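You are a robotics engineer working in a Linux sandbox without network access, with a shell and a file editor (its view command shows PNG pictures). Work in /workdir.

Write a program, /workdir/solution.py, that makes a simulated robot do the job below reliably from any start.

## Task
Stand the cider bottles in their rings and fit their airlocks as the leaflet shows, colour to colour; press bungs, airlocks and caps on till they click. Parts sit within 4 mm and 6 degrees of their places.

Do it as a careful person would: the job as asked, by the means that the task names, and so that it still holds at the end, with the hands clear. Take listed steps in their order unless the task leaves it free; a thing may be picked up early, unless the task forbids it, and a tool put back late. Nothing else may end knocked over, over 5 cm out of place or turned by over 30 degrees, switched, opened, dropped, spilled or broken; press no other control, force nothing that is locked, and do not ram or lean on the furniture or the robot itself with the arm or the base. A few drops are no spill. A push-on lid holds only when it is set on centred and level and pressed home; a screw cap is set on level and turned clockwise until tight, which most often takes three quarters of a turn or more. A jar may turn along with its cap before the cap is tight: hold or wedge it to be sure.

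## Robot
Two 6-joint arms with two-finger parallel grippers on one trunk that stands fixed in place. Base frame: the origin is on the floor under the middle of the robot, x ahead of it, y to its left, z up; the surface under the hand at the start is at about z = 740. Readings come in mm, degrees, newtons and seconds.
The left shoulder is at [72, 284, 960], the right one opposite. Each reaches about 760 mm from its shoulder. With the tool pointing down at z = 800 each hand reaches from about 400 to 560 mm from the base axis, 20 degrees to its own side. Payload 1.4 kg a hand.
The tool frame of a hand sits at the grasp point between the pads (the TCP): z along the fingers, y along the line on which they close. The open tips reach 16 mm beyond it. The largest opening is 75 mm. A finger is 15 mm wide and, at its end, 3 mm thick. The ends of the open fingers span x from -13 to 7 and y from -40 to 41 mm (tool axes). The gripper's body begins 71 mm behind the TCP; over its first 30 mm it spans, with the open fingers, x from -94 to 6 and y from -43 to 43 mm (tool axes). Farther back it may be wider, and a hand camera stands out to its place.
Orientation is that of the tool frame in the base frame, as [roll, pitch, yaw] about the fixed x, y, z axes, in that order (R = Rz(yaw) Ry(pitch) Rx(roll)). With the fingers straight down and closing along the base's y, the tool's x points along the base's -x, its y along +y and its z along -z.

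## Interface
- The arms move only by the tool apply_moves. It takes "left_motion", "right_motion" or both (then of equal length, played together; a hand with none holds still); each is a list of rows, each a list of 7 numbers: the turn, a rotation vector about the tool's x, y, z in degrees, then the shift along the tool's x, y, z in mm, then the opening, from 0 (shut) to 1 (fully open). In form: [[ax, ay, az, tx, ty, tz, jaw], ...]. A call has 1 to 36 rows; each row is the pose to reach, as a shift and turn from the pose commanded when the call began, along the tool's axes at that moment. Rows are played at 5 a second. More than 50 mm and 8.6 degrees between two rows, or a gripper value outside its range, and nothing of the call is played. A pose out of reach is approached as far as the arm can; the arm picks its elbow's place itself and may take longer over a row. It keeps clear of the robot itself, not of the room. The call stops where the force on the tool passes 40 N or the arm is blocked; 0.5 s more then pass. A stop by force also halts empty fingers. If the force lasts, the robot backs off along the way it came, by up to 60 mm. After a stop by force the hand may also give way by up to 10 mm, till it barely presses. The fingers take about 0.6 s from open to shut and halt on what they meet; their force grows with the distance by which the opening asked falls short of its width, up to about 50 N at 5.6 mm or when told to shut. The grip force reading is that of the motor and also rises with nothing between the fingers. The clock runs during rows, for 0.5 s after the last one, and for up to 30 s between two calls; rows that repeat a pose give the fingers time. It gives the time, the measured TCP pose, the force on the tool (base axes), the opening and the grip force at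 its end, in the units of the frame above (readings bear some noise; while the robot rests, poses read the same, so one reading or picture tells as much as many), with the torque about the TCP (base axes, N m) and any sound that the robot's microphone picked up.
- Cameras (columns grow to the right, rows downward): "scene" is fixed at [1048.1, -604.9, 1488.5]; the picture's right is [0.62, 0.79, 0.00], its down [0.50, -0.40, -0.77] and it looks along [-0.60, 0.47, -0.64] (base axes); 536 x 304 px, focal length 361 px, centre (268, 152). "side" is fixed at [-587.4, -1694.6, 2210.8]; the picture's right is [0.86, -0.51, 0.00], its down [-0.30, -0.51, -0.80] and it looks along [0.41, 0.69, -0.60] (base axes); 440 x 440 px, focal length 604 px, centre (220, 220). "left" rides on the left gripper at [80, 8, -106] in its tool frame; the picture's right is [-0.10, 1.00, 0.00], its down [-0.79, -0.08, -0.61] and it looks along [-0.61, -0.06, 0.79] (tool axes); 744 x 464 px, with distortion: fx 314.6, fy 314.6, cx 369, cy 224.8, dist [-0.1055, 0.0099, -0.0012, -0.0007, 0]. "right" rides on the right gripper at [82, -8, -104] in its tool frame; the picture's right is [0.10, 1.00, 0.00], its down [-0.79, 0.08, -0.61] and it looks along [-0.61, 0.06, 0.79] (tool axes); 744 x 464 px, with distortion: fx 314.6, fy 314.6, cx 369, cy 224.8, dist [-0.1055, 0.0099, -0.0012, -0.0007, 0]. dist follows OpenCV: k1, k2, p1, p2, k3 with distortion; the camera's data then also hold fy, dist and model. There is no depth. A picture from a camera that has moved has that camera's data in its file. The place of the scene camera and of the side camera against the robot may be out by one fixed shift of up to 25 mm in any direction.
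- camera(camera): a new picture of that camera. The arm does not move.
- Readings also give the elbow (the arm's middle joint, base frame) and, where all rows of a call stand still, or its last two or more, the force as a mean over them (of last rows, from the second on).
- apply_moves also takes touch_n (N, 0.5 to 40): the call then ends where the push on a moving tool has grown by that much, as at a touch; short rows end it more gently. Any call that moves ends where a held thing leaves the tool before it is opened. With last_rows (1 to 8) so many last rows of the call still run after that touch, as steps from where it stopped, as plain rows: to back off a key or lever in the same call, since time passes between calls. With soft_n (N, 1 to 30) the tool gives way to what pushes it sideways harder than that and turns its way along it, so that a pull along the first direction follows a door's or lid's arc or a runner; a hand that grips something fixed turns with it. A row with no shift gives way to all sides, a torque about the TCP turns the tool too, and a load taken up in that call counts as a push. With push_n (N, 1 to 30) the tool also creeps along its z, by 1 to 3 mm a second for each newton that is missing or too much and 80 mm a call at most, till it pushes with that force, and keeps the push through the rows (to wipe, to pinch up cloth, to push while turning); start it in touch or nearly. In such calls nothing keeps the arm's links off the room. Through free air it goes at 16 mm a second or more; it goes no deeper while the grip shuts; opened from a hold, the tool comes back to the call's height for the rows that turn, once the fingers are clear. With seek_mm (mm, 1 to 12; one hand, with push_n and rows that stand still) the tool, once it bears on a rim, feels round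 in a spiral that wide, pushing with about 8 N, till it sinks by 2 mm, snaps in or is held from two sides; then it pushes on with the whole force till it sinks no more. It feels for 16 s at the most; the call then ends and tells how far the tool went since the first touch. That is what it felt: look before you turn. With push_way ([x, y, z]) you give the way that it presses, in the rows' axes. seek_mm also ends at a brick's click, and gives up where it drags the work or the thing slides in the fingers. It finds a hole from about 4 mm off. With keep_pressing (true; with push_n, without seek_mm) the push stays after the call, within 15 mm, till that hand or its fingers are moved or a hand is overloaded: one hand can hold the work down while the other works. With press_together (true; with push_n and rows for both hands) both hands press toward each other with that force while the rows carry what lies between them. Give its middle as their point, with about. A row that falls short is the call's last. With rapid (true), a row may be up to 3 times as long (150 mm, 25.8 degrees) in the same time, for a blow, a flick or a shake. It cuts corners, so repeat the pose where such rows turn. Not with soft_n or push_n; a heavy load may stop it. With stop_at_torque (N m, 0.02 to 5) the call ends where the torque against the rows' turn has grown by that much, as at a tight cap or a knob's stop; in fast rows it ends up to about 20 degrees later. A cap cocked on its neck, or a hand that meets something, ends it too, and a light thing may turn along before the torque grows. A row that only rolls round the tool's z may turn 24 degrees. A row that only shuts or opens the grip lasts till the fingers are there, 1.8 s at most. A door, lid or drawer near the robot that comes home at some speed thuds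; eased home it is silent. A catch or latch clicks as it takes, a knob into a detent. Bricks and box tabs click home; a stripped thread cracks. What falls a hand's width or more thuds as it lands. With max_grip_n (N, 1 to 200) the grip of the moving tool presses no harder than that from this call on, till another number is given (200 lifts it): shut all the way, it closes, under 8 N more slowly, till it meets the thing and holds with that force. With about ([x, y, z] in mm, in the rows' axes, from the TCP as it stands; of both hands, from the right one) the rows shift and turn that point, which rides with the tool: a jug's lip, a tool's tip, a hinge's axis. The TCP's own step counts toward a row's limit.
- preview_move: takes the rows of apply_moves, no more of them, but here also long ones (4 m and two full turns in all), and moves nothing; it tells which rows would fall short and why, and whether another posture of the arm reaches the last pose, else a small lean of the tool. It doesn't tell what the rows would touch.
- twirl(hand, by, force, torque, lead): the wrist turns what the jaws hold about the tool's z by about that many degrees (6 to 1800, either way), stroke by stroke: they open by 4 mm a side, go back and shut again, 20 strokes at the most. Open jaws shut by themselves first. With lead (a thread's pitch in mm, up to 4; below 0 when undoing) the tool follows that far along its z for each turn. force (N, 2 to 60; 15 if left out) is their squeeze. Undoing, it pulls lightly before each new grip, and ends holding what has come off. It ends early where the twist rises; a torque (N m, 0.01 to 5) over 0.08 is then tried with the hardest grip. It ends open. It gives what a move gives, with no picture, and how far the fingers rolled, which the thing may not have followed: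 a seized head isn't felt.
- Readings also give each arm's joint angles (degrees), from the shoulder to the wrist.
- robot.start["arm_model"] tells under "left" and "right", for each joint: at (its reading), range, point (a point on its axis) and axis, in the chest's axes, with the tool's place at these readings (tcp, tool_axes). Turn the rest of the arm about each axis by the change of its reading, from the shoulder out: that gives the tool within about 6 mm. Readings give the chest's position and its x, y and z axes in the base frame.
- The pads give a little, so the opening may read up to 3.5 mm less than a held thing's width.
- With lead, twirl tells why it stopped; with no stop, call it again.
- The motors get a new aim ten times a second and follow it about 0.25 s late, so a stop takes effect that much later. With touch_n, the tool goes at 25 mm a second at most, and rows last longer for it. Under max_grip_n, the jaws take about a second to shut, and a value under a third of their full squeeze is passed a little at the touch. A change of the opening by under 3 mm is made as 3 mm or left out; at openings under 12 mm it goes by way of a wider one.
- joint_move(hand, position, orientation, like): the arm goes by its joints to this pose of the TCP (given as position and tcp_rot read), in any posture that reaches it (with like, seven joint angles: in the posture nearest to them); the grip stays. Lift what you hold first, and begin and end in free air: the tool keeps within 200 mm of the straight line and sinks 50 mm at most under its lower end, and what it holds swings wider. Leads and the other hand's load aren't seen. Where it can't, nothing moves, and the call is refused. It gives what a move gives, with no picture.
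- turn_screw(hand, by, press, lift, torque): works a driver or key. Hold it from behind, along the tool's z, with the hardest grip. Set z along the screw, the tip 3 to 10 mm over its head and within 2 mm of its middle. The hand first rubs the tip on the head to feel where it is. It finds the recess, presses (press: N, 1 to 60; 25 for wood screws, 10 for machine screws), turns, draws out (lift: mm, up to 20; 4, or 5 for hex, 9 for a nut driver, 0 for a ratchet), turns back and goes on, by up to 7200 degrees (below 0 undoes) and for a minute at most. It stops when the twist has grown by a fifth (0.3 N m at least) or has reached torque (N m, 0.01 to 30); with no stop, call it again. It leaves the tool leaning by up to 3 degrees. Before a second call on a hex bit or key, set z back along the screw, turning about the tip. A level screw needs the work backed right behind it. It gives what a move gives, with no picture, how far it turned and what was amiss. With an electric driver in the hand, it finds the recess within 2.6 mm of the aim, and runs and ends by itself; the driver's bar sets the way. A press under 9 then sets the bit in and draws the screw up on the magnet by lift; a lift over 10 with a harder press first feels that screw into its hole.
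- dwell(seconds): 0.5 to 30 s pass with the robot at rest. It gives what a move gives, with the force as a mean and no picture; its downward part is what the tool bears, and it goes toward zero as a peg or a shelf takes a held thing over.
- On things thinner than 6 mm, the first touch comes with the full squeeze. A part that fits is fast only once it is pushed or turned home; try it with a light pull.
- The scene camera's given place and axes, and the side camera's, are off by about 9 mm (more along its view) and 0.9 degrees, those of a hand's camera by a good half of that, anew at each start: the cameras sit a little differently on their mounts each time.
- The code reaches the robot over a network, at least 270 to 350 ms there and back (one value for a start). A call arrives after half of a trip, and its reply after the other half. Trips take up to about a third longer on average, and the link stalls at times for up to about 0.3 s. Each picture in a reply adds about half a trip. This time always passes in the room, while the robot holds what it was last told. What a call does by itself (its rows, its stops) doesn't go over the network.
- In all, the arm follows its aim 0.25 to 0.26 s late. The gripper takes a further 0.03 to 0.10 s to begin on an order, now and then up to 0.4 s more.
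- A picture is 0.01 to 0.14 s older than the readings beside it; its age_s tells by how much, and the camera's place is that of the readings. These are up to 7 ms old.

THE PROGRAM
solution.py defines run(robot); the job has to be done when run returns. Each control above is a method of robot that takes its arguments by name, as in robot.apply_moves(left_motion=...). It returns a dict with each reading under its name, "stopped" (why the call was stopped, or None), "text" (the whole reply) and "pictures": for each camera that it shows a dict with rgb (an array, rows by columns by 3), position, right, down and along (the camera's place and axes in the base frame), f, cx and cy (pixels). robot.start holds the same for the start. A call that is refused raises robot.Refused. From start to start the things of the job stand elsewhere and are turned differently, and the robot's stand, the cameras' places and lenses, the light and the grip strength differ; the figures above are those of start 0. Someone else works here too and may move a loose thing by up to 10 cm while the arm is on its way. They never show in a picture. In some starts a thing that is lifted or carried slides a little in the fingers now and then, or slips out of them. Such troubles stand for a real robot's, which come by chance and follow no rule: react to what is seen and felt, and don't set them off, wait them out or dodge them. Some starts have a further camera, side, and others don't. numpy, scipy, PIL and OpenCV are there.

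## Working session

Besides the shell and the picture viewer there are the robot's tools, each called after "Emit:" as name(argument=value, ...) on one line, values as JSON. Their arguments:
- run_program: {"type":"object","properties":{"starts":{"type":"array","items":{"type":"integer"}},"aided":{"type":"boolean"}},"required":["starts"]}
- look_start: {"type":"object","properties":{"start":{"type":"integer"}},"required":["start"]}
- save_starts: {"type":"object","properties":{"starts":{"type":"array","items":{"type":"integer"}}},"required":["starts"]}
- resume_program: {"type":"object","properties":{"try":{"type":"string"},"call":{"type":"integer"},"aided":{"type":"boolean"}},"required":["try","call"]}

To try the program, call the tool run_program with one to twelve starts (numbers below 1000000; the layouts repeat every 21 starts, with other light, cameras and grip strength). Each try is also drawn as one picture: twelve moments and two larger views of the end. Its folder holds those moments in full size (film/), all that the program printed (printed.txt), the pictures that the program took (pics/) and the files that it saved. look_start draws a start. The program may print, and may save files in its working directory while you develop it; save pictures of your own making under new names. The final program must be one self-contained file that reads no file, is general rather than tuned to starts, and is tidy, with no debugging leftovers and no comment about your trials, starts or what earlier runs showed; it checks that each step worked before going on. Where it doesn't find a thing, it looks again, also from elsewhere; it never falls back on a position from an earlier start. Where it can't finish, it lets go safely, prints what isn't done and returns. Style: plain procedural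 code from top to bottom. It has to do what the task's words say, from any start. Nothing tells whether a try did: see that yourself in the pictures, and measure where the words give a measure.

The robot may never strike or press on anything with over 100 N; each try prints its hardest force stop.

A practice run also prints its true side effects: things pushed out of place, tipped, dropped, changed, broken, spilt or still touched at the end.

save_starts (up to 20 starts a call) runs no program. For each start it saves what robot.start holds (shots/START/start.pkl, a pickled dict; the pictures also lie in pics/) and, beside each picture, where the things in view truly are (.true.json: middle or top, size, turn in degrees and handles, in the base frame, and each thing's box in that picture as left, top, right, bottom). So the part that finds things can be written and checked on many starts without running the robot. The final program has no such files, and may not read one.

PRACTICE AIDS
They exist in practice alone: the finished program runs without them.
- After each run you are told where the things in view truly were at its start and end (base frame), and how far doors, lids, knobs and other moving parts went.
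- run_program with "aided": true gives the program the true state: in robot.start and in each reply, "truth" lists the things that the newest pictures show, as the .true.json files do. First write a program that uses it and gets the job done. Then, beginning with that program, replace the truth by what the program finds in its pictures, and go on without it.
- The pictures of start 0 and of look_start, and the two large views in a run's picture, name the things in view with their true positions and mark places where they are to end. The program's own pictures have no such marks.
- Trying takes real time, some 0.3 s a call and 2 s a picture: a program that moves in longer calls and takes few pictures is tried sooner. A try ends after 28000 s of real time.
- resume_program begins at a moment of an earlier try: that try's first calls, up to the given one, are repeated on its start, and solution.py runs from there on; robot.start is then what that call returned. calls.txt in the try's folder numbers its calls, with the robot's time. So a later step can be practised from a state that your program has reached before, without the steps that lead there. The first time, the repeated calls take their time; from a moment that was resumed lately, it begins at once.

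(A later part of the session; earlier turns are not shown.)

```bash
cd /workdir && cat src/6_job.py
```

```text
# ---------------------------------------------------------------- taking and putting down

def pick(thing, grasp):
    """Take a thing up, checking by eye that it is still there and by touch that it is held."""
    arm = grasp.arm
    planned = goal = compose(ground_frame(thing.pose), grasp.tool)
    arm.jaw = grasp.width / 75
    travel(arm, (goal[0] + STANDOFF * way_back(goal[1], thing.kind), goal[1]))
    for back in (22, 0):
        loosen(thing, [1, 1, 0, 0, 0, 0])
        view = look(arm, thing)
        if not thing.seen and (back or outline(view, thing, thing.pose).share > 0.5):
            forget(thing)
            raise Setback("it is not where it was")
        goal = compose(ground_frame(thing.pose), grasp.tool)
        if norm(goal[0] - planned[0]) > 10 or norm(angles(goal[1].T @ planned[1])) > 10:
            raise Setback("it has moved")
        way = [(goal[0] + short * way_back(goal[1], thing.kind), goal[1]) for short in (back, 0, 11)]
        if min(room_at(arm, pose, grasp.width, thing) for pose in way) < -2:
            raise Setback("something is in the way")
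        glide(arm, way[0])
    settle(arm, goal, 0.9, 4)
    miss = compose(invert(tool_pose(arm)), goal)[0]
    if norm(miss) > 5:
        raise Setback("the fingers did not get round it")
    set_jaws(arm, 0, max_grip_n=HOLD[thing.kind][2])
    if not (-8 if thing.kind == "bung" else -4) < arm.width - grasp.girth < 5:
        set_jaws(arm, grasp.width)
        raise Setback("the fingers missed it")
    assume(thing, (grasp.held[0] + miss * [1, 0, 1], grasp.held[1]), [1, 0.7, 1, 1.5, 3, 1.5], arm)
    thing.squash = np.clip(1 - (arm.width + 1.5) / grasp.girth, 0, 0.15) * (thing.kind == "bung")
    arm.load, arm.burden, thing.seat, thing.nudge = thing, BOTTLE_WEIGHT * (thing.kind == "bottle"), None, 0.0
    glide(arm, (goal[0] + 35 * Z, goal[1]), 6)
    check_load(arm)


def lose_load(arm):
    """Note that the held part has gone: into its seat if it was right above it, else to somewhere below."""
    thing, seat = arm.load, seat_for(arm.load)
    if norm((foot_of(arm) - seat.pose[0])[:2]) < 10:
        set_on(thing, seat)
    else:
        forget(thing)
    arm.load, arm.burden, arm.trim = None, 0.0, np.zeros(6)


def check_load(arm):
    if arm.width < 6:
        lose_load(arm)
        raise Setback("it slipped from the fingers")
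    loosen(arm.load, [0.3, 0.1, 0.3, 0.3, 0.7, 0.3])


def carrying(arm, foot, axis, R):
    """The tool pose, turned about as R, at which the held thing has this foot and axis."""
    return holding(arm.load.pose, foot, aligning(R @ arm.load.pose[1][:, 2], axis) @ R)


def let_go(arm, sigma):
    """Open the fingers where the held thing is and draw back."""
    thing, (p, R) = arm.load, tool_pose(arm)
    assume(thing, compose((p, R), thing.pose), sigma)
    if arm.burden:
        arm.burden, arm.trim = 0.0, np.zeros(6)
        glide(arm, (p, R))
    arm.load = None
    set_jaws(arm, arm.width + 20)
    glide(arm, (p + 30 * way_back(R, thing.kind), R))


def foot_of(arm):
    return compose(tool_pose(arm), arm.load.pose)[0]


def put_down(arm, keep_clear=None):
    """Put the held thing on the table where it is easy to take again."""
    thing = arm.load
    look(arm, thing)
    (foot, attitude), rest, R = resting_place(arm, thing, next_base(thing), future(thing.kind, thing), keep_clear)
    travel(arm, carrying(arm, foot + 25 * Z, attitude[:, 2], R))
    check_load(arm)
    look(arm, thing)
    above = carrying(arm, foot + 6 * Z, attitude[:, 2], R)
    glide(arm, above)
    settle(arm, above, 1.5)
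    glide(arm, carrying(arm, foot - 0.8 * Z, attitude[:, 2], R), 3)
    let_go(arm, [1] * 6)
    thing.laid_ready, spread = thing.kind != "bottle", 3 + between(attitude[:, 2], rest[1][:, 2]) / 6
    assume(thing, rest, [spread, spread, 0.4, 0.3, 0.3, 0] if is_standing(rest) else [spread, spread, 1, 2, 2, 5])


def tow(thing, arm, pose, pull):
    """Drag a part closer with the shut fingertips resting on it."""
    (p, R), planned = pose, thing.pose[0]
    arm.jaw = 0.6
    travel(arm, (p + 45 * way_back(R), R))
    loosen(thing, [1, 1, 0, 0, 0, 0])
    look(arm, thing)
    if not thing.seen:
        forget(thing)
        raise Setback("it is not where it was")
    if norm(thing.pose[0] - planned) > 10:
        raise Setback("it has moved")
    p, arm.jaw = p + thing.pose[0] - planned, 0.0
    glide(arm, (p + 12 * Z, R))
    settle(arm, (p + 12 * Z, R), 2)
    way = [p + 4 * Z, p, p, p] + [p + pull * share for share in eased(14)] + [p + pull] * 2
    forces = np.r_[0, 0.3, 0.7, np.ones(len(way) - 3)] * TOWING_PUSH
    commands = [command_for(arm, (point, R)) for point in way]
    play(arm, [q + force * bearing(arm, q, point) for q, force, point in zip(commands, forces, way)])
    play(arm, [command_for(arm, (p + pull + Z * up, R)) for up in (0, 10, 25, 40)])
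    set_jaws(arm, 45)
    assume(thing, moved(thing.pose, np.r_[pull, 0 * X]), [5, 5, 0.4, 0.3, 0.3, 0 if is_standing(thing.pose) else 10])
    look(arm, thing)
    if not thing.seen:
        forget(thing)
    elif norm(thing.pose[0] - planned) < 15:
        raise Setback("it did not come along")


def relay(thing, keep_clear=None, depth=0):
    """Bring a thing to a handier place, first taking away what is in the way."""
    for planner in (any_grasp, towing):
        way = planner(thing, scene(thing))
        if way and planner is towing:
            return tow(thing, *way)
        if way:
            pick(thing, way)
            return put_down(way.arm, keep_clear)
        others = sorted((other for other in loose_things() if other is not thing and other.pose),
                        key=lambda other: norm(middle_of(other) - middle_of(thing)))[:7]
        if depth < 2 and planner(thing, scene(thing, *others)):
            for other in others[::-1]:
                rest = [kept for kept in others if kept is not other]
                if planner(thing, scene(thing, *rest)):
                    others = rest
            return relay(min(others, key=lambda other: any_grasp(other, scene(other)) is None), thing, depth + 1)
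    thing.nudge = min(thing.nudge + 1.5, 7.5)
    if thing.failures % 2:
        forget(thing)
    raise Setback("no hand can get at it")


# ---------------------------------------------------------------- fitting

# Where to try a seat's mouth, one after another: so far beyond and to the left of where it is seen.
DODGES = ((0, 0), (1.5, 0), (-1.5, 0), (3, 0), (-3, 0), (-0.8, 1.3), (-0.8, -1.3), (0.8, 1.3), (0.8, -1.3), (0, 0),
          (-3, 1.5), (-3, -1.5), (3, 1.5), (3, -1.5))
LEAD = {"bottle": 0, "bung": 0.7, "airlock": -0.7, "float": 1.6, "cap": -0.3}  # how much farther off a held part looks
PROUD = {"bottle": 9, "bung": 6, "airlock": 8, "float": 5, "cap": 4.5}         # how high it may stay once it is in


def loose_things():
    return [thing for thing in world.things if thing.kind in STEPS and not thing.seat]


def seat_for(thing):
    """The ring or bottle on which a part belongs."""
    if thing.kind == "float":
        return next(the("bottle", colour) for colour in COLOURS if "float" not in the("bottle", colour).stack)
    return the("ring" if thing.kind == "bottle" else "bottle", thing.colour)


def next_base(thing):
    return the("ring", seat_for(thing).colour).pose[0]


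def future(kind, thing):
    """The solids that a part of this kind may have to keep clear of when its turn comes."""
    solids = scene(*[other for other in world.things if other.kind in STEPS])
    for colour in COLOURS:
        stack = STEPS[:STEPS.index(kind) + (colour != seat_for(thing).colour)]
        solids += solids_of(the("bottle", colour), STACK_SPARE, the("ring", colour).pose, stack) if stack else []
    return solids


def set_on(thing, seat):
    thing.seat, lean = seat, LEAN[thing.kind]
    assume(thing, (on_axis(seat, SEAT[thing.kind]), np.eye(3)), [1.5, 1.5, 1, lean, lean, 0])


def check_seated(view, thing):
    """Make sure that a picture shows a part straight on its seat."""
    if not thing.seen and not find_askew(view, thing):
        forget(thing)
        raise Setback("it is not on its seat")
    if norm(thing.pose[0] - on_axis(thing.seat, SEAT[thing.kind])) > 6 or between(thing.pose[1][:, 2], Z) > 12:
        thing.seat = None
        raise Setback("it sits askew")


def seek(thing):
    """Look for a part: on its seat, if it was last seen there, and then on the table."""
    seat, kind, last_seen = seat_for(thing), thing.kind, thing.last_seen
    due = kind == "bottle" or seat.fitted and STEPS[len(seat.stack)] == kind != "float"
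    if due and last_seen is not None and norm((last_seen - seat.pose[0])[:2]) < 60:
        thing.lost, spot = False, on_axis(seat, SEAT[kind] + LENGTH[kind] / 2)
        for swing in (0, 50):
            view = look_at(spot, heading(spot - nearest_arm(spot).base) + swing, seat)
            set_on(thing, seat)
            mark_hidden(view)
            if find_askew(view, thing):
                return
            thing.pose = thing.seat = None
    search(thing)


def take_aim(arm, seat, R):
    """Hover over a seat till the picture shows the held part straight above it."""
    height = MOUTH[arm.load.kind] + HOVER
    for _ in range(3):
        over = carrying(arm, on_axis(seat, height), Z, R)
        if room_at(arm, over, arm.width) < 0:
            raise Setback("it lies badly in the fingers")
        glide(arm, over)
        check_load(arm)
        look(arm, arm.load, seat)
        if norm(carrying(arm, on_axis(seat, height), Z, R)[0] - over[0]) < 3:
            break
    if not arm.load.seen:
        raise Setback("the held part is not seen")


def dip(arm, mouth, R):
    """Lower the held part straight into a mouth, a little way."""
    close = carrying(arm, mouth + 4 * Z, Z, R)
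    glide(arm, close, 5)
    settle(arm, close, 1.0 if arm.load.kind == "float" else 0.6, 5)
    play(arm, [command_for(arm, carrying(arm, mouth - Z * depth, Z, R)) for depth in (0.5, 5)])


def hook_on(arm, mouth, R):
    """Hook the near edge of the held cap over a rim, draw it up against the cup and swing it down."""
    ahead = level(heading(R[:, 1]) - 90)
    steps = ((-4, 9, 1), (-4, 1.5, 1), (-1, 1.2, 1), (2, 1, 1), (2, 0, 0.7), (2, -1.5, 0.4), (1.5, -3, 0.1), (1, -5, 0))
    poses = [carrying(arm, mouth + forth * ahead + up * Z, Z - ahead * share * np.tan(np.radians(HOOK)), R)
             for forth, up, share in steps]
    glide(arm, poses[0], 5)
    glide(arm, poses[1], 4)
    settle(arm, poses[1], 0.8)
    play(arm, [command_for(arm, pose) for pose in poses[2:]])


def sink(arm, seat, R, dodge):
    """Lower a part that has entered its seat all the way; tells whether it went down, and straight."""
    thing, goal = arm.load, on_axis(seat, RELEASE[arm.load.kind])
    glide(arm, carrying(arm, goal - Z + dodge, Z, R), 3)
    if thing.kind != "float":
        loosen(thing, [1.5, 0.3, 1.5, 1, 4, 1])
        look(arm, thing, seat)
    foot, attitude = compose(tool_pose(arm), thing.pose)
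    if (foot - goal)[2] < PROUD[thing.kind] and between(attitude[:, 2], Z) < 8:
        return True
    glide(arm, moved(tool_pose(arm), np.r_[12 * Z, 0 * X]), 4)
    return False


def insert(arm, seat):
    """Set the held part on its seat, aiming by eye and feeling round where it lands on the rim."""
    thing = arm.load
    kind = thing.kind
    look(arm, thing)
    way = fitting(arm, kind, thing.pose, seat.pose[0], scene(), 2)
    if way is None:
        raise Setback("it lies badly in the fingers")
    R = way[1]
    ahead, left = level(heading(R[:, 1]) - np.array([90, 0]))
    travel(arm, carrying(arm, on_axis(seat, MOUTH[kind] + HOVER) - 30 * ahead, Z, R))
    check_load(arm)
    loosen(seat, [0.7, 0.7, 0, 0, 0, 0])
    view = look(arm, thing, seat)
    missed = not seat.seen and kind != "bottle" and outline(view, seat, seat.pose).share > 0.5
    for count, (forth, across) in enumerate(DODGES):
        take_aim(arm, seat, R)
        if count == 0 and missed and not seat.seen:
            raise Setback("its bottle is not seen")
        if room_at(arm, carrying(arm, on_axis(seat, RELEASE[kind]), Z, R), GIRTH[kind] + 20) < -3:
            raise Setback("it lies badly in the fingers")
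        dodge = (forth * ahead + across * left) * (1.5 if kind in ("bottle", "float") else 1) + LEAD[kind] * ahead
        mouth = on_axis(seat, MOUTH[kind]) + dodge
        (hook_on if kind == "cap" and count % 4 != 3 else dip)(arm, mouth, R)
        if (mouth - foot_of(arm))[2] > (3.3 if kind == "float" else 2) and sink(arm, seat, R, dodge / 2):
            let_go(arm, [1] * 6)
            return set_on(thing, seat)
        loosen(thing, [0.2, 0, 0.2, 0, 2, 0])
    thing.ends_known = kind != "float"
    raise Setback("it does not go in")


def push_until_click(arm, lever):
    """Push down ever harder at this point of the tool, holding it steady sideways, then ease off."""
    clicks, start, (p, R) = world.clicks, arm.command, arm.reading
    point = p + R @ lever
    J = jacobian(arm, read_joints(arm), point)
    push, steer = bearing(arm, read_joints(arm), point), np.zeros(6)
    for force in np.arange(3, 43, 3):
        play(arm, [start + push * (force - 1.5) + steer, start + push * force + steer])
        if world.clicks > clicks:
            break
        now = arm.reading
        drift = np.r_[(point - now[0] - now[1] @ lever) * [1, 1, 0], angles(R @ now[1].T) / 2]
        steer += 0.7 * np.linalg.lstsq(J, drift, rcond=None)[0]
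    play(arm, [start + (arm.command - start) * share for share in np.linspace(0.9, 0, 8)])
    return world.clicks > clicks


def press(thing, handy):
    """Press a part that sits on its stack till it clicks."""
    kind, bottle = thing.kind, thing.seat
    arm, (p, R), width = pressing(kind, bottle.pose[0], scene(thing, bottle), handy)
    offset = p - bottle.pose[0] - Z * SEAT[kind]
    arm.jaw = width / 75
    travel(arm, (p + Z * PRESS_GAP[kind], R))
    check_seated(look(arm, thing, bottle), thing)
    lean = aligning(Z, thing.pose[1][:, 2])
    goal = compose((thing.pose[0], lean), (offset + Z * 4 * (kind != "airlock"), R))
    glide(arm, goal, 6)
    settle(arm, goal, 1.0)
    if kind == "airlock":
        set_jaws(arm, 0, max_grip_n=35)
    glide(arm, (on_axis(bottle, SEAT[kind]) + offset, R), 2)
    clicked = push_until_click(arm, R.T @ (Z * PRESS[kind][0] - offset))
    if kind == "airlock":
        set_jaws(arm, width)
    glide(arm, (p + Z * PRESS_GAP[kind], R))
    loosen(bottle, [0.7, 0.7, 0, 0, 0, 0])
    if not clicked:
        raise Setback("no click")


def confirm(thing, arm):
    """Make sure that a part which has been set on its seat is home, and count it to its stack."""
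    if thing.kind in PRESS:
        press(thing, arm)
    elif thing.kind == "bottle":
        check_seated(look(arm, thing), thing)
    else:
        cup = on_axis(thing.seat, MOUTH["float"])
        views = (look_at(cup, heading(cup - arm.base) + swing, thing.seat) for swing in (0, 50))
        if not any(thing.seat.seen and shows_float(view, thing.seat) for view in views):
            forget(thing)
            raise Setback("it is not in its cup")
    if thing.kind != "bottle":
        thing.seat.stack.append(thing.kind)
        thing.pose = None
    thing.fitted = True


# ---------------------------------------------------------------- the job

def endangered():
    """A loose part that would be hard to get at once the bottles and their fittings stand in its way."""
    for thing in loose_things():
        if thing.pose and thing.failures < 4 and norm(thing.pose[0] - thing.safe_at) > 5:
            later = any_grasp(thing, future(thing.kind, thing))
            now = later and later.cost > 6 and any_grasp(thing, scene(thing))
            if not later or (now and now.cost < later.cost - 3):
                return thing
            thing.safe_at = thing.pose[0]


def advance(thing):
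    """Take the next step with this part."""
    if thing.seat:
        return confirm(thing, min(world.arms, key=lambda arm: arm.parked))
    if not thing.pose:
        return seek(thing)
    seat, solids = seat_for(thing), scene(thing)
    grasp = first_open(thing, direct_grasps(thing, thing.pose, seat.pose[0], solids, solids), solids)
    if not grasp:
        thing.failures += thing.laid_ready
        return relay(thing)
    fallen = is_fallen_bottle(thing, thing.pose)
    pick(thing, grasp)
    return put_down(grasp.arm) if fallen else insert(grasp.arm, seat)


def recover():
    """After a setback, note what has left the fingers and lift the working hand clear."""
    for arm in world.arms:
        if not arm.parked:
            if arm.load and arm.width < 6:
                lose_load(arm)
            if not arm.load and arm.jaw == 0:
                set_jaws(arm, arm.width + 20)
            p, R = tool_pose(arm)
            if arm.load or room_at(arm, (p, R), arm.width) < 15:
                glide(arm, (p + 30 * way_back(R), R))
            arm.trim = np.zeros(6)
            if norm(forward(arm, arm.command)[0] - forward(arm, command_for(arm, tool_pose(arm)))[0]) > 6:
                take_up_rest(arm)


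def attempt(step, thing):
    """Do a step with a thing; a setback counts against that thing."""
    try:
        step(thing)
    except (Setback, world.robot.Refused) as setback:
        print(f"{thing.colour} {thing.kind}: {setback}")
        thing.failures += 1
        try:
            recover()
        except (Setback, world.robot.Refused) as setback:
            print(f"drawing back: {setback}")


def next_part(kind):
    """The part of this kind to go on with: one that is under way or laid ready, else the one farthest off."""
    parts = [thing for thing in world.things if thing.kind == kind and not thing.fitted]
    return min(parts, default=None, key=lambda thing: (
        not thing.seat, thing.failures // 2, thing.pose is None, not thing.laid_ready,
        -min(norm((thing.pose[0] - arm.base)[:2]) for arm in world.arms) if thing.pose else 0))


def do_step(kind):
    """Fit all three parts of one kind; tells whether that worked."""
    for _ in range(80):
        thing = next_part(kind)
        if thing is None or thing.failures > 10:
            return thing is None
        held = [arm.load for arm in world.arms if arm.load]
        lost = [part for part in loose_things() if part.lost and not part.pose]
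        unsure = [part for part in loose_things() if part.pose and not part.ends_known]
        if held:
            attempt(lambda part: put_down(part.holder), held[0])
        elif thing.seat:
            attempt(advance, thing)
        elif lost:
            attempt(seek, lost[0])
        elif unsure:
            attempt(inspect, unsure[0])
        elif risky := endangered():
            attempt(relay, risky)
        else:
            attempt(advance, thing)
    return False


def run(robot):
    new_world(robot)
    try:
        survey()
        all(do_step(kind) for kind in STEPS)
        for arm in world.arms:
            if arm.load:
                attempt(lambda part: put_down(part.holder), arm.load)
            park(arm)
    except (Setback, robot.Refused) as setback:
        print(f"Stopped: {setback}")
    undone = [f"{thing.colour} {thing.kind}" for thing in world.things if thing.kind in STEPS and not thing.fitted]
    print("Not fitted: " + ", ".join(undone) if undone else "All three bottles are fitted.")
```

```bash
cd /workdir && cat src/5_move.py
```

```text
# ---------------------------------------------------------------- moving

def ask(control, **arguments):
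    """Call one of the robot's controls and count the clicks heard."""
    reply = control(**arguments)
    world.clicks += "snap" in str(reply.get("heard"))
    return reply


def tool_pose(arm):
    return true_pose(arm, read_joints(arm))


def readings_for(arm, pose):
    q = inverse(arm, *compose(invert(foot_error(arm)), pose))
    return q - joint_error(arm, q)


def bearing(arm, q, point):
    """How far the soft joints must be commanded beyond q to push down with 1 N at this point."""
    return -COMPLIANCE * np.degrees(jacobian(arm, q, point)[2]) / 1000


def command_for(arm, pose):
    q = readings_for(arm, pose)
    return q + arm.trim - arm.burden * bearing(arm, q, pose[0])


def within_limits(q):
    """Joint angles that come near q, the shoulder and wrist making up for an elbow that can't straighten."""
    excess = max(LIMITS[0, 2] + 0.3 - q[2], 0)
    return np.clip(q + excess * np.array([0, -0.49, 1, -0.51, 0, 0]), LIMITS[0] + 0.3, LIMITS[1] - 0.3)


def take_up_rest(arm):
    """Count the next rows from where the arm has come to rest."""
    arm.trim = np.zeros(6)
    arm.command = command_for(arm, tool_pose(arm))


def halted(arm, reason):
    if arm.load and "left the tool" in reason:
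        lose_load(arm)
        reason = "it slipped from the fingers"
    take_up_rest(arm)
    raise Setback(reason)


def play(arm, commands, **options):
    """Send joint commands as rows; a call that is stopped or falls short is a setback."""
    rows, last = [], arm.command
    for q in map(within_limits, commands):
        p, R = compose(invert(forward(arm, last)), forward(arm, q))
        count = int(max(norm(p) / 44, norm(angles(R)) / 7.6, np.abs(q - last).max() / 10)) + 1
        rows += [last + (q - last) * (k + 1) / count for k in range(count)]
        last = q
    for k in range(0, len(rows), 36):
        origin = invert(forward(arm, arm.command))
        steps = [compose(origin, forward(arm, q)) for q in rows[k:k + 36]]
        motion = [[*angles(R).tolist(), *p.tolist(), arm.jaw] for p, R in steps]
        reply = ask(world.robot.apply_moves, **{arm.name + "_motion": motion}, **options)
        take_readings(reply)
        arm.command, arm.parked = rows[k:k + 36][-1], False
        if reply["stopped"] or "out of reach" in reply["text"]:
            halted(arm, reply["stopped"] or "out of reach")


def eased(count):
    return (1 - np.cos(np.pi * np.arange(1, count + 1) / count)) / 2


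def glide(arm, pose, step=10):
    """Go straight to a true pose, so many mm a row; a stretched arm gets longer to come to rest."""
    start = tool_pose(arm)
    twist = np.r_[pose[0] - start[0], angles(pose[1] @ start[1].T)]
    count = int(max(norm(twist[:3]) / step, norm(twist[3:]) / 4)) + 2
    commands = [command_for(arm, moved(start, twist * share)) for share in eased(count)]
    play(arm, commands + commands[-1:] * (2 if commands[-1][2] < 36 else 0))


def settle(arm, pose, tolerance, tries=3):
    """Work off what the soft joints fall short of a true pose; its height counts half."""
    for _ in range(tries):
        if norm((tool_pose(arm)[0] - pose[0]) * [1, 1, 0.5]) < tolerance:
            break
        arm.trim = arm.trim + 0.7 * (within_limits(readings_for(arm, pose)) - read_joints(arm))
        arm.trim /= max(np.abs(arm.trim).max() / 4, 1)
        play(arm, [command_for(arm, pose)])


def room_at(arm, pose, width, *ignored):
    return clearance(arm, pose[0][None], pose[1][None], width, scene(*ignored))[0]


def way_to(arm, pose):
    load = arm.load and balls_of(arm.load.kind, arm.load.pose)
    return find_path(arm, place_of(arm, tool_pose(arm)), place_of(arm, pose), arm.width, scene(), load, arm.burden > 0)


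def travel(arm, pose):
    """Go to a true pose round all that is in the way, the other arm having made room."""
    for other in world.arms:
        if other is not arm and not other.parked and not other.load:
            park(other)
    path = way_to(arm, pose)
    if path is None and not arm.load and not arm.parked:
        park(arm)
        path = way_to(arm, pose)
    if path is None:
        raise Setback("no free way")
    follow(arm, path)


def follow(arm, path):
    arm.trim = np.zeros(6)
    for a, b in zip(path, path[1:]):
        p, R = poses_at(arm, np.linspace(a, b, 10))
        rows = max(norm(np.diff(p, axis=0)).sum() / 24, sum(norm(angles(A.T @ B)) for A, B in zip(R, R[1:])) / 4.5)
        places = a + eased(int(rows * (1.4 if arm.burden else 1)) + 3)[:, None] * (b - a)
        play(arm, [command_for(arm, pose) for pose in zip(*poses_at(arm, places))])
        if norm(tool_pose(arm)[0] - p[-1]) > 20:
            halted(arm, "the arm is off its course")


def park(arm):
    """Take an arm up and out of the way."""
    start, goal = place_of(arm, tool_pose(arm)), parking(arm)
    path = find_path(arm, start, goal, arm.width, scene(), margins=(40, 22, 10, 0, -15))
    follow(arm, [start, start + [0, -20, 60, 0, 0, 0], goal] if path is None else path)
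    arm.parked = True


def set_jaws(arm, width, **options):
    arm.jaw = float(np.clip(width / 75, 0, 1))
    play(arm, [arm.command] * 3, **options)


# ---------------------------------------------------------------- looking

# Places from which a hand surveys the table: heading, distance, height, swing and tilt.
SURVEY = [(45, 260, 1040, 0, 11), (0, 260, 1040, 0, 11), (-45, 280, 1040, 0, 12), (-40, 420, 1060, 0, 27),
          (-10, 420, 1060, 0, 27), (22, 400, 1060, 0, 25), (0, 380, 1040, -50, 30), (-20, 380, 1040, 50, 30)]
MORE_SURVEY = [(85, 280, 1040, 0, 12), (55, 420, 1060, 0, 27), (70, 380, 1040, 50, 30), (25, 530, 1010, 0, 37),
               (0, 530, 1010, 0, 37), (-25, 530, 1010, 0, 37), (-20, 220, 1040, 0, 10)]


def snapshot(arm):
    return make_view(arm, ask(world.robot.camera, camera=arm.name)["pictures"][arm.name])


def stations(places, arms):
    return [(arm, poses_at(arm, own_side(arm, *place))) for arm in arms for place in places]


def views_from(posts):
    """Pictures from those of these arms and tool poses that can be reached."""
    views = []
    for arm, pose in posts:
        if room_at(arm, pose, 75) > 15 and way_to(arm, pose) is not None:
            arm.jaw = 1.0
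            travel(arm, pose)
            views.append(snapshot(arm))
    return views


def survey():
    """Map the table with both hand cameras."""
    views = []
    for arm in sorted(world.arms, key=lambda arm: arm.side * arm.reading[0][1]):
        views.append(snapshot(arm))
        park(arm)
    views += views_from(stations(SURVEY, world.arms))
    map_table(views)
    for arm in world.arms[::-1]:
        if not all(thing.pose for thing in world.things):
            more = views_from(stations(MORE_SURVEY, [arm]))
            for view in more:
                study(view)
            views = more + views
            locate_missing(views, SURE)
    locate_missing(views, LIKELY)
    if not all(the("ring", colour).pose for colour in COLOURS):
        raise Setback("the three rings are not found")
    world.table = table_grid()


def search(thing):
    """Look for a thing: first from close to where it was last seen, then from all round."""
    thing.lost, posts, views = False, stations(SURVEY + MORE_SURVEY, world.arms), []
    if thing.last_seen is not None:
        spot = np.r_[thing.last_seen[:2], TABLE + LENGTH[thing.kind]]
        posts.sort(key=lambda post: norm(post[1][0] + 250 * post[1][1][:, 2] - spot))
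        outward = heading(spot - nearest_arm(spot).base)
        posts[:0] = [post for swing in (0, 70, -70) for post in vantages(spot, outward + swing, (130, 200))[:1]]
    for post in posts:
        for view in views_from([post]):
            study(view)
            views.insert(0, view)
            if len(views) in (2, 3, 5, 8, 12, 18) and locate(thing, views, least=SURE):
                return
    if not locate(thing, views):
        raise Setback("not found")


def forget(thing):
    if thing.pose:
        thing.last_seen = tool_pose(thing.holder)[0] if thing.holder else middle_of(thing)
    thing.pose = thing.holder = thing.seat = None
    thing.lost, thing.laid_ready = True, False


def look(arm, *wanted):
    """Take a picture and follow all things in it, also those that have moved; try harder for the wanted ones."""
    view = snapshot(arm)
    study(view)
    for thing in world.things:
        loose = not (thing.holder or thing.seat or thing.kind == "ring")
        if thing.pose and thing.holder in (None, arm) and not thing.seen:
            memory = remember()
            if thing in wanted:
                loosen(thing, [6, 1.5, 6, 5, 15, 5] if thing.holder else
                       [6, 6, 0, 0, 0, 0] if is_standing(thing.pose) else [6, 6, 2, 4, 4, 15])
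                thing.seen = track(view, thing)
            if not thing.seen:
                restore(memory)
                if loose and outline(view, thing, thing.pose).share > 0.6:
                    thing.seen = locate(thing, [view], middle_of(thing), LIKELY if thing in wanted else PLAIN)
                if not thing.seen:
                    restore(memory)
                place_camera(view)
                mark_hidden(view)
        if loose and thing in wanted and thing.seen and thing.seen.score < 0.75:
            thing.seen = find_better(view, thing) or thing.seen
    if arm.load and not (arm.load.seen and arm.load.seen.score > 0.72):
        arm.load.seen = find_slid(view, arm.load) or arm.load.seen
    return view


def look_at(point, azimuth, *wanted):
    """Look at a point from close by, about along this azimuth."""
    for arm, pose in vantages(point, azimuth, (70, 130))[:12]:
        if way_to(arm, pose) is not None:
            arm.jaw = 1.0
            travel(arm, pose)
            return look(arm, *wanted)
    raise Setback("no place to look from")


def inspect(thing):
    """Tell a thing's ends apart: look along a float, or across a fallen bottle, till a picture leaves no doubt."""
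    thing.ends_known, axis = True, turn(Z * 90 * (thing.kind == "bottle")) @ thing.pose[1][:, 2]
    middle = on_axis(thing, 55 if thing.kind == "bottle" else LENGTH["float"] / 2)
    outward = middle - nearest_arm(middle).base
    azimuth = heading(outward if is_standing(thing.pose) else axis * np.sign(axis @ outward))
    for swing in (0, 25, -25, 180):
        view = look_at(middle, azimuth + swing, thing)
        thing.ends_known, reverse = True, swung(thing.pose, middle, 180 * thing.pose[1][:, 1])
        if not thing.seen and not refit(view, thing, [reverse], [4, 4, 0.8, 1, 1, 5 * (not is_standing(reverse))], 0.6):
            return forget(thing)
        if ends_agree(view, thing, thing.pose) > 0:
            return
```

```bash
cd /workdir && grep -n "STRESS flip" -A 60 runs/039_start228623/trace.txt | cut -c1-190 | head -110
```

```text
308:586 1145.9 STRESS flip
309-586 1145.9 pick cap-b  ('r', [60.0, 619.0, 757.0, 0.0, 52.0, 0.0], np.float64(40.0))
310-590 1160.3    look cap-b[1.00 n75 s3.4] est[367.5 243.8 746.9] t180 err[-4.5 -2.2 -0.1] t0
311-592 1163.1    look cap-b[0.95 n72 s2.1] est[368.4 243.7 746.9] t180 err[-3.6 -2.3 -0.1] t0
312-593 1165.5    settle miss[-0.4 -0.4  0.9] trim[0. 0. 0. 0. 0. 0.]
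313-594 1168.3    set_jaws w38.9 f13.6
314-595 1170.5 put_down right  
315-596 1170.5    look cap-b[0.96 n77 s0.7] est[365.1 246.2 778.6] t178 err[-3.9 -1.8 -0.4] t0
316-599 1181.6    look cap-b[0.99 n79 s1.0] est[374.3 122.1 785.1] t98 err[-1.7 -1.9 -0.9] t81
317-600 1183.7    settle miss[ 0.1  0.7 -0.5] trim[0. 0. 0. 0. 0. 0.]
318-602 1187.0    set_jaws w58.8 f0.0
319-603 1188.9 pick cap-b  ('l', [-29.0, 357.0, 770.0, 3.0, 16.0, 0.0], np.float64(40.0))
320-609 1208.4    locate cap-g 0.96 
321-609 1208.4    locate cap-b 0.94 
322-609 1208.4    look cap-b[0.94 n84 s1.4]
323-609 1208.4 PRINT blue cap: it has moved
324-609 1208.4 recover 
325:609 1208.4 STRESS flipped 
326-609 1208.4 search cap-b 
327-613 1216.4      open cap-b 0
328-613 1216.4    locate cap-b 0.91 
329:613 1216.4 STRESS flip
330-613 1216.4 pick cap-r  ('r', [18.0, 511.0, 757.0, 0.0, 52.0, 0.0], np.float64(40.0))
331-616 1228.9    look cap-r[0.99 n70 s2.6]
332-618 1231.7    locate rac-y None 
333-618 1231.7    look cap-r[0.88 n67 s2.5]
334-619 1234.2    settle miss[-0.5  0.2 -0.9] trim[0. 0. 0. 0. 0. 0.]
335-620 1237.0    set_jaws w38.9 f15.6
336-621 1239.5 put_down right  
337-622 1239.5    look cap-r[0.97 n78 s1.9]
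338-625 1260.5    look cap-r[0.97 n78 s1.8]
339-626 1262.6    settle miss[-0.6  0.2  1.5] trim[0. 0. 0. 0. 0. 0.]
340-628 1265.9    set_jaws w58.8 f0.1
341-629 1267.7 pick cap-r  ('r', [44.0, 329.0, 770.0, 20.0, 16.0, 0.0], np.float64(40.0))
342-632 1273.0      open cap-b 0
343-632 1273.0    locate cap-r 0.88 
344-632 1273.0    look cap-r[0.88 n51 s1.1]
345-632 1273.0 PRINT red cap: it has moved
346-632 1273.0 recover 
347-632 1273.0 pick cap-r  ('r', [46.0, 361.0, 757.0, 20.0, 52.0, 0.0], np.float64(40.0))
348-634 1277.8    look cap-r[1.00 n72 s1.2]
349-636 1280.5    locate rac-y None 
350-636 1280.5    look cap-r[1.00 n75 s1.7]
351-638 1283.9    settle miss[ 0.6 -0.5 -0.3] trim[-0.   0.5 -0.2 -0.4 -0.  -0. ]
352-639 1286.6    set_jaws w39.5 f9.0
353-640 1288.8 put_down right  
354-641 1288.8    look cap-r[0.96 n77 s1.0]
355-644 1308.3    look cap-r[1.00 n80 s1.4]
356-646 1311.7    settle miss[ 0.8  0.5 -0.7] trim[ 0.   0.3 -0.4  0.1  0.1  0. ]
357-648 1315.0    set_jaws w59.4 f0.0
358-649 1316.8 pick cap-r  ('r', [47.0, 313.0, 770.0, 20.0, 16.0, 0.0], np.float64(40.0))
359-652 1322.3      open cap-b 0
360-652 1322.3    locate cap-r 1.0 
361-652 1322.3    look cap-r[1.00 n81 s1.2]
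362-652 1322.3 PRINT red cap: it has moved
363-652 1322.3 recover 
364:652 1322.3 STRESS flipped 
365-652 1322.3 search cap-r 
366-654 1325.8      open cap-b 0
367-656 1331.0      open cap-b 0
368-656 1331.0      open cap-r 0
369-656 1331.0    locate cap-r 0.98 
370-656 1331.0 pick cap-g  ('l', [-49.0, 321.0, 761.0, -10.0, 24.0, 0.0], np.float64(40.0))
371-659 1346.5      open cap-b 0
372-659 1346.5    look cap-g[0.99 n73 s0.6]
373-661 1349.1      open cap-b 0
374-661 1349.1    look cap-g[0.99 n82 s0.7]
375-664 1353.5    settle miss[-0.4 -0.2  0.4] trim[ 0.3  0.1 -0.  -0.1 -0.   0.4]
376-665 1356.3    set_jaws w39.2 f14.9
377-666 1358.5 insert left bot-g 
378-667 1358.5      open cap-b 0
379-667 1358.5    look cap-g[0.99 n89 s2.1]
380-670 1365.5    look cap-g[0.94 n67 s0.8] | bot-g[0.94 n84 s0.7]
381-672 1367.7    look cap-g[0.97 n65 s0.8] | bot-g[0.92 n85 s0.9]
382-675 1372.9    settle miss[-0.4 -0.6  0.3] trim[ 0.   0.2 -0.1 -0.2  0.   0. ]
383-676 1375.0    hook_on True [ 1.  -0.1 -5.4]
384-678 1376.4    look cap-g[0.97 n64 s0.4] | bot-g[0.93 n71 s0.9]
385-678 1376.4    sink True
386-679 1378.8    set_jaws w59.4 f0.0
387-680 1380.6 press cap-g left 
388-682 1382.3    look cap-g[0.80 n64 s1.1] | bot-g[0.96 n70 s0.8]
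389-683 1384.4    settle miss[-0.3 -0.   0.7] trim[0. 0. 0. 0. 0. 0.]
390-696 1401.3    HEARD/STOP snap None
391-697 1403.8    push_until_click True
392-698 1405.2 pick cap-b  ('r', [58.0, 508.0, 757.0, 0.0, 52.0, 0.0], np.float64(40.0))
393-701 1417.9    look cap-b[0.96 n70 s1.3]
394-703 1420.5    look cap-b[0.99 n75 s1.0]
395-705 1423.9    settle miss[-0.6 -0.5 -0.3] trim[-0.   0.3 -0.2 -0.2 -0.2 -0. ]
396-706 1426.7    set_jaws w38.9 f10.9
397-707 1429.0 put_down right  
398-708 1429.0    look cap-b[1.00 n80 s0.8] est[331.9 138.7 779.7] t180 err[-3.1 -2.3 -0.3] t180
399-711 1440.0      open cap-r 0
400-711 1440.0    look cap-b[0.97 n78 s0.7] est[346.8 122.8 787. ] t98 err[-3.2 -2.2 -0. ] t98
401-712 1442.4    settle miss[ 0.3 -0.1  1.3] trim[0. 0. 0. 0. 0. 0.]
402-714 1445.7    set_jaws w58.8 f0.1
403-715 1447.6 pick cap-b  ('l', [-31.0, 342.0, 770.0, 7.0, -16.0, 0.0], np.float64(40.0))
404-721 1467.7      open cap-r 0
405-721 1467.7    locate cap-b 0.95 
406-721 1467.7    look cap-b[0.95 n59 s0.4]
407-721 1467.7 PRINT blue cap: it has moved
408-721 1467.7 recover 
409-721 1467.7 pick cap-b  ('l', [-31.0, 353.0, 757.0, 10.0, 52.0, 0.0], np.float64(40.0))
410-723 1475.1    look cap-b[0.95 n69 s1.8]
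411-725 1477.9    locate rac-y None 
412-725 1477.9    look cap-b[1.00 n78 s1.8]
413-727 1481.3    settle miss[ 0.6 -0.5  0.6] trim[ 0.  -0.2 -0.   0.1  0.1  0.1]
414-728 1484.2    set_jaws w38.6 f11.3
415-729 1486.4 put_down left  
416-730 1486.4    look cap-b[0.96 n79 s0.7] est[368.5 116.6 781.3] t180 err[-4.5 -1.4 -0.7] t180
417-733 1499.4    look cap-b[0.99 n81 s0.6] est[272.2 579.4 786. ] t99 err[-4.8 -1.6 -1. ] t98
```

```bash
cd /workdir && cat stress_flip.py; cat dev.py | head -120
```

```text
# ======== practice only: turn each cap over, topple each bung
_done = set(); _rng = np.random.default_rng(1)
_advance0, _pick0, _ends0 = advance, pick, ends_agree
def advance(thing):
    global ends_agree
    if thing.kind == "cap" and thing.pose and thing.slot not in _done and len(_done) < 5:
        _done.add(thing.slot); ends_agree = lambda v, t, p: 0 if t is thing else _ends0(v, t, p); _say("STRESS flip")
        thing.pose = resting("cap", np.r_[thing.pose[0][:2], TABLE], 0, 180)
        for _ in range(5):
            if thing.holder: attempt(lambda part: put_down(part.holder), thing)
            elif not thing.pose or thing.pose[1][2, 2] > 0.75: break
            else: attempt(relay, thing)
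        ends_agree = _ends0; thing.failures = 0; _say("STRESS flipped", _truth(thing))
        if not thing.holder: forget(thing)
        return
    return _advance0(thing)
def pick(thing, grasp):
    _pick0(thing, grasp)
    if thing.kind == "bung" and thing.slot not in _done:
        _done.add(thing.slot); arm = grasp.arm; p, R = tool_pose(arm)
        for k in range(60):
            goal = (p + 45 * Z, turn(Z * _rng.uniform(-40, 40)) @ R @ turn(Y * _rng.choice([-1, 1]) * (75 - k / 2)))
            if room_at(arm, goal, 50) > 15 and freedom(joints_for(arm, goal[0][None], goal[1][None]))[0] > 5: break
        else: return
        _say("STRESS drop"); glide(arm, (p + 45 * Z, R)); glide(arm, goal); arm.load = None
        try: set_jaws(arm, 55); set_jaws(arm, 0)
        finally: arm.load = thing
        check_load(arm)
_CAP[:] = [1500, 30]


# ======== development wrapper
import pickle as _pk, time as _time, traceback as _tb
_LOG, _TRACE = [], []
def _truth(thing):
    T = [t for t in (world.reply.get("truth") or []) if t["name"].split()[-1] == thing.kind and (thing.colour in ("white", "yellow") or t["name"].startswith(thing.colour))]
    if not T: return ""
    pose = compose(tool_pose(thing.holder), thing.pose) if thing.holder else thing.pose
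    if pose is None: return " true%s" % [t["centre"] for t in T]
    c = middle_of(thing, pose); t = min(T, key=lambda t: norm(np.array(t["centre"]) - c))
    return " est%s t%.0f err%s t%s" % (c.round(1), between(pose[1][:, 2], Z), (c - t["centre"]).round(1), t["tilt"])
def _say(*a): _TRACE.append("%3d %6.1f " % (len(_LOG), world.reply["t"]) + " ".join(map(str, a)))
def _name(t): return t.kind[:3] + "-" + t.colour[0] if hasattr(t, "kind") else t.name if hasattr(t, "name") else ""
_ask = ask
_CAP = [1150, 16]
def ask(control, **kw):
    if len(_LOG) >= _CAP[0] or sum("PRINT" in x for x in _TRACE) > _CAP[1]: raise KeyError("dev cap")
    reply = _ask(control, **kw)
    r = dict(reply); world.reply = {**world.reply, **r}
    r["pictures"] = {k: dict(p, rgb=cv2.imencode(".png", np.ascontiguousarray(p["rgb"]), [cv2.IMWRITE_PNG_COMPRESSION, 1])[1]) for k, p in (r.get("pictures") or {}).items()}
    _LOG.append((kw, r))
    if r.get("heard") or r.get("stopped"): _say("   HEARD/STOP", r.get("heard"), r.get("stopped"))
    return reply
def _wrap(name, after=None):
    f = globals()[name]
    def g(*a, **k):
        if not after: _say(name, *[_name(x) for x in a], (a[1].arm.name[0], place_of(a[1].arm, compose(ground_frame(a[0].pose), a[1].tool)).round().tolist(), a[1].girth) if name == "pick" else "")
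        r = f(*a, **k)
        if after: _say("  ", name, after(r, *a))
        return r
    globals()[name] = g
for _n in ("inspect", "tow", "pick", "put_down", "insert", "press", "search", "recover", "survey"): _wrap(_n)
_hollow = shows_hollow
def shows_hollow(view, thing, pose, end):
    r = _hollow(view, thing, pose, end)
    if thing.kind == "cap" and r > 0 and thing.pose and norm(thing.pose[0] - pose[0]) < 6 and norm(world.cov[slots(thing), slots(thing)].diagonal()[:2]) < 100: _say("     open", _name(thing), end)
    return r
_fits = {}
_fit = fit
def fit(view, thing, reach=None):
    m = _fit(view, thing, reach); _fits[thing.slot] = m; return m
def _m(t): m = t.seen or _fits.get(t.slot); return "[%.2f n%d s%.1f]" % (m.score, m.count, m.surprise) if m else "[none]"
_wrap("look", lambda r, arm, *w: " | ".join(_name(t) + ("" if t.seen else " UNSEEN") + _m(t) + _truth(t) for t in w))
_wrap("settle", lambda r, arm, pose, *a: "miss%s trim%s" % ((tool_pose(arm)[0] - pose[0]).round(1), arm.trim.round(1)))
for _n in ("dip", "hook_on"): _wrap(_n, lambda r, arm, mouth, R: "%s %s" % ((mouth - foot_of(arm))[2] > 2, (foot_of(arm) - mouth).round(1)))
_wrap("sink", lambda r, *a: r); _wrap("find_slid", lambda r, v, t: "%s %s" % (r and round(r.score, 2), _truth(t)))
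_wrap("shows_float", lambda r, v, b: "%s %s" % (r, sample(v.rgb, project(v, on_axis(b, 221) + np.outer([4, 0], unit((b.pose[0] - v.camera[0]) * [1, 1, 0])) - np.outer([0, 25], Z))).round().tolist())); _wrap("find_askew", lambda r, v, t: "%s %s" % (bool(r), _truth(t)))
_wrap("set_jaws", lambda r, arm, *a: "w%.1f f%.1f" % (arm.width, world.reply[arm.name + "_finger_force"]))
_wrap("push_until_click", lambda r, *a: r)
_wrap("locate", lambda r, t, *a: "%s %s %s" % (_name(t), r and round(r.score, 2), _truth(t)))
_print = print
def print(*a): _say("PRINT", *a); _print(*[str(x)[:110] for x in a])
_run = run
def run(robot):
    t0 = _time.process_time(); np.set_printoptions(suppress=True, linewidth=200)
    start = dict(robot.start, pictures={k: dict(p, rgb=None) for k, p in robot.start["pictures"].items()}); world.reply = robot.start
    try: _run(robot)
    except Exception: _print(_tb.format_exc()[-900:] if 'dev cap' not in _tb.format_exc()[-30:] else 'DEV CAP')
    _print("calls %d pics %d t %.0f cpu %.0f" % (len(_LOG), sum("camera" in k for k, _ in _LOG), world.reply["t"], _time.process_time() - t0))
    open("trace.txt", "w").write("\n".join(_TRACE) + "\n"); _pk.dump((start, _LOG), open("log.pkl", "wb"))
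```

```bash
cd /workdir && for r in 039_start524271 038_start381051; do echo == $r; grep -n "pick flo" -m1 -A 16 runs/$r/trace.txt | cut -c1-170; done; ls runs | awk -F_start '{print $2%21, $0}' | awk '$1==6{print $2}' | tr '\n' ' '
```

```text
== 039_start524271
15: 37   73.2 pick flo-w  ('r', [24.0, 683.0, 779.0, -0.0, 46.0, 0.0], np.float64(22.0))
16- 39   96.2    look flo-w[1.00 n80 s4.0] est[689.5 -15.  762. ] t0 err[-1.5 -2.  -0. ] t0
17- 41   99.1    locate flo-w None  true[[599.0, 64.0, 762.0], [691.0, -13.0, 762.0], [610.0, -109.0, 762.0]]
18- 41   99.1    look flo-w[0.93 n84 s2.4] est[691.2 -13.1 761.9] t0 err[ 0.2 -0.1 -0.1] t0
19- 46  105.7    settle miss[1.  0.6 0.3] trim[-0.1 -0.3 -0.1 -0.3 -0.2  0. ]
20- 47  108.5    set_jaws w20.8 f14.1
21- 48  110.0    HEARD/STOP None stopped in row 4 (right hand): the force on the tool passed its limit at 40 N (the readings are from after the stop); the commanded pose 
22- 48  110.0 PRINT white float: stopped in row 4 (right hand): the force on the tool passed its limit at 40 N (the readings are from after the stop); the commanded pose 
23- 48  110.0 recover 
24- 49  111.6 put_down right 
25- 50  111.6    locate bot-b None  true[[698.0, 323.0, 812.0]]
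26- 50  111.6    locate flo-w None  true[[599.0, 64.0, 762.0], [703.0, -10.0, 823.0], [610.0, -109.0, 762.0]]
27- 50  111.6    look flo-w[0.77 n69 s4.2] est[683.7 -17.  801.1] t8 err[-19.3  -7.  -21.9] t4
28- 53  125.9    find_slid 0.88  est[353.6 135.2 781.4] t5 err[-0.4  3.2 -1.6] t7
29- 53  125.9    look flo-w[0.88 n79 s3.6] est[353.6 135.2 781.4] t5 err[-0.4  3.2 -1.6] t7
30- 55  129.1    settle miss[0.5 0.1 0.1] trim[-0.1 -0.   0.1  0.3 -0.5  0.2]
31- 57  132.3    set_jaws w40.8 f0.0
== 038_start381051
15: 37   77.0 pick flo-w  ('r', [24.0, 686.0, 779.0, -0.0, 46.0, 0.0], np.float64(22.0))
16- 39   96.2    look flo-w[1.00 n89 s2.3] est[692.3 -13.8 762. ] t1 err[ 1.3 -0.8  0. ] t0
17- 41   99.0    look flo-w[0.98 n88 s4.1] est[692.9 -10.7 761.8] t1 err[ 1.9  2.3 -0.2] t0
18- 46  106.3    settle miss[0.6 0.3 1.4] trim[ 0.   0.5 -1.7  0.4 -0.   0. ]
19- 47  110.4    set_jaws w0.0 f0.1
20- 48  112.1    set_jaws w41.4 f0.0
21- 48  112.1 PRINT white float: the fingers missed it
22- 48  112.1 recover 
23- 49  113.8 pick flo-w  ('r', [25.0, 689.0, 779.0, -0.0, 48.0, 0.0], np.float64(22.0))
24- 51  115.9    look flo-w[0.85 n74 s3.0] est[703.   -5.  761.9] t1 err[-1.  -1.  -0.1] t0
25- 51  115.9 PRINT white float: it has moved
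26- 51  115.9 recover 
27- 51  115.9 pick flo-w  ('r', [25.0, 700.0, 778.0, -0.0, 52.0, 0.0], np.float64(22.0))
28- 53  118.4    look flo-w[1.00 n80 s2.7] est[705.6  -3.9 761.9] t1 err[ 1.6  0.1 -0.1] t0
29- 55  121.3    look flo-w[0.90 n81 s1.9] est[706.6  -2.9 761.9] t1 err[ 2.6  1.1 -0.1] t0
30- 58  126.2    settle miss[0.6 0.2 0.9] trim[ 0.   0.2  0.1  0.7  0.1 -0. ]
31- 59  129.3    set_jaws w21.1 f15.8
018_start111 023_start27 025_start132 031_start258 032_start258 035_start426 038_start381051 039_start524271 
```

```bash
cd /workdir && cat mock.py | head -120; cat ed.py
```

```text
from off import *
import traceback, top, os
from scipy.spatial.transform import Rotation as Ro
class Refused(Exception): pass
def mock_run(i,verbose=False):
    global look,survey,search,play
    survey_world(i%21); rb=world.robot
    import synth
    arms,things,cov,leaf=synth.synth(i) if i>20 else pickle.load(open(f'/workdir/maps/{i}.pkl','rb'))
    seed=int(os.environ.get('PERT',0))
    if seed:
        rng=np.random.default_rng([seed,i]); arms=pickle.load(open(f'/workdir/maps/{rng.integers(21)}.pkl','rb'))[0]
        for a in arms: a.errors[OFFSET]+=rng.normal(0,.5,6)*ERROR_SIGMA[OFFSET]*[0,0,0,1,1,1]
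        for t in things:
            if t.pose: t.pose=(t.pose[0]+rng.normal(0,1,3)*[1.2,1.2,.3],turn(Z*rng.normal(0,1))@t.pose[1])
    stats=Record(calls=0,rows=0,pics=0,log=[],worst=99)
    def set_reply(arm,q):
        arm.reading=forward(arm,q)
    def m_play(arm,commands,**o):
        c=np.array(commands); over=max(norm(forward(arm,x)[0]-forward(arm,within_limits(x))[0]) for x in c)
        if over>4 and not stats.pressing: stats.log.append(f'LIMIT{over:.0f}')
        q=within_limits(c[-1]); arm.command=q; arm.parked=False; stats.calls+=1; stats.rows+=len(c)
        set_reply(arm,q+arm.burden*bearing(arm,q,forward(arm,q)[0]))
        arm.width=arm.jaw*75 if arm.jaw else stats.girth
    stats.pressing=False; stats.girth=34
    def m_look(arm,*w):
        stats.pics+=1
        for t in w: t.seen=True
    def m_survey():
        for a,b in zip(world.arms,arms): a.errors=b.errors
        for arm in world.arms: park(arm)
        for a,b in zip(world.things,things): a.pose=b.pose
        for k,c,p,R in true_things(util.truth(i%21)):
            if k in('cap','bottle') and the(k,c).pose is None: the(k,c).pose=(p,R)
        world.leaflet=leaf; world.table=table_grid()
        if os.environ.get('FALL'):
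            rng=np.random.default_rng([int(os.environ['FALL']),i])
            for kind in STEPS[1:]:
                t=[x for x in world.things if x.kind==kind and x.pose][rng.integers(3)]; lean=rng.choice([180,180,*FALLEN[kind]])
                for _ in range(20):
                    pose=resting(kind,np.r_[middle_of(t)[:2],TABLE],rng.uniform(0,360),lean); B=balls_of(kind,pose)
                    if gaps(B[:,:3],B[:,3],scene(t)[1:]).min()>0: t.pose=pose; stats.log.append(f'({kind[:3]}-{t.colour[0]}{lean})'); break
    def m_push(arm,lever): stats.calls+=8; stats.rows+=24; return True
    G=globals(); import off
    o_pick,o_put=ORIG['pick'],ORIG['put_down']
    def m_pick(t,g):
        stats.girth=g.girth; stats.log.append(f'{t.kind[:3]}-{t.colour[0]}:{g.arm.name[0]}{place_of(g.arm,compose(ground_frame(t.pose),g.tool))[4]:.0f}'); o_pick(t,g)
    def m_put(a,k=None):
        stats.log[-1]+='>'
        if len(stats.log)>3 and len(set(stats.log[-3:]))==1:
            pickle.dump((world.arms,world.things,world.cov,world.leaflet,world.table),open(f'/tmp/loop{i}.pkl','wb')); util.sheet([top.top_view()],f'view/loop{i}.png',1); raise KeyboardInterrupt
        o_put(a,k)
    def m_path(arm,a,b,w,S,load=None,upright=False,**k):
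        r=ORIG["find_path"](arm,a,b,w,S,load,upright,**k)
        if r is None and load is not None:
            stats.log.append(f'NOPATH{a.round()}{b.round()}{clearance(arm,*poses_at(arm,np.array([a,b])),w,S,load).round()}'); pickle.dump((arm,a,b,w,S,load,upright),open(f'/tmp/path{i}.pkl','wb')); raise KeyboardInterrupt
        return r
    off.find_path=m_path
    def m_tow(t,a,pose,pull): stats.log.append(f'TOW{t.kind}{place_of(a,pose)[3:].round()}{pull.round()}'); ORIG['tow'](t,a,pose,pull)
    off.tow=m_tow
    def m_forget(t): t.kept=t.pose; ORIG['forget'](t)
    def m_search(t): t.pose,t.lost=t.kept,False
    off.forget=m_forget; off.search=m_search
    def m_print(*a): stats.log.append('['+' '.join(map(str,a))+']')
    off.__dict__.update(play=m_play,shows_float=lambda *a:True,look=m_look,survey=m_survey,push_until_click=m_push,pick=m_pick,put_down=m_put,print=m_print)
    t0=time.time()
    try: off.run(rb)
    except KeyboardInterrupt: pass
    except Exception: traceback.print_exc()
    if 'All three' not in stats.log[-1]: pickle.dump({k:v for k,v in vars(world).items() if k!='robot'},open(f'/tmp/w_mock_{i}.pkl','wb'))
    print(f'L{i}',' '.join(stats.log[:70]).replace('[All three bottles are fitted.]','OK'),f'| {stats.calls}c {stats.rows}r {stats.pics}p {time.time()-t0:.0f}s',flush=True)
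ORIG=dict(forget=forget,tow=tow,find_path=find_path,pick=pick,put_down=put_down)
for i in map(int,sys.argv[1:]): mock_run(i)
class Ed:
    def __init__(s,f): s.f='/workdir/src/'+f; s.s=open(s.f).read()
    def sub(s,a,b):
        assert s.s.count(a)==1,(a,s.s.count(a)); s.s=s.s.replace(a,b); open(s.f,'w').write(s.s); return s
    def span(s,a,b,new):
        i=s.s.index(a); j=s.s.index(b,i) if b else len(s.s); s.s=s.s[:i]+new+s.s[j:]; open(s.f,'w').write(s.s); return s
```

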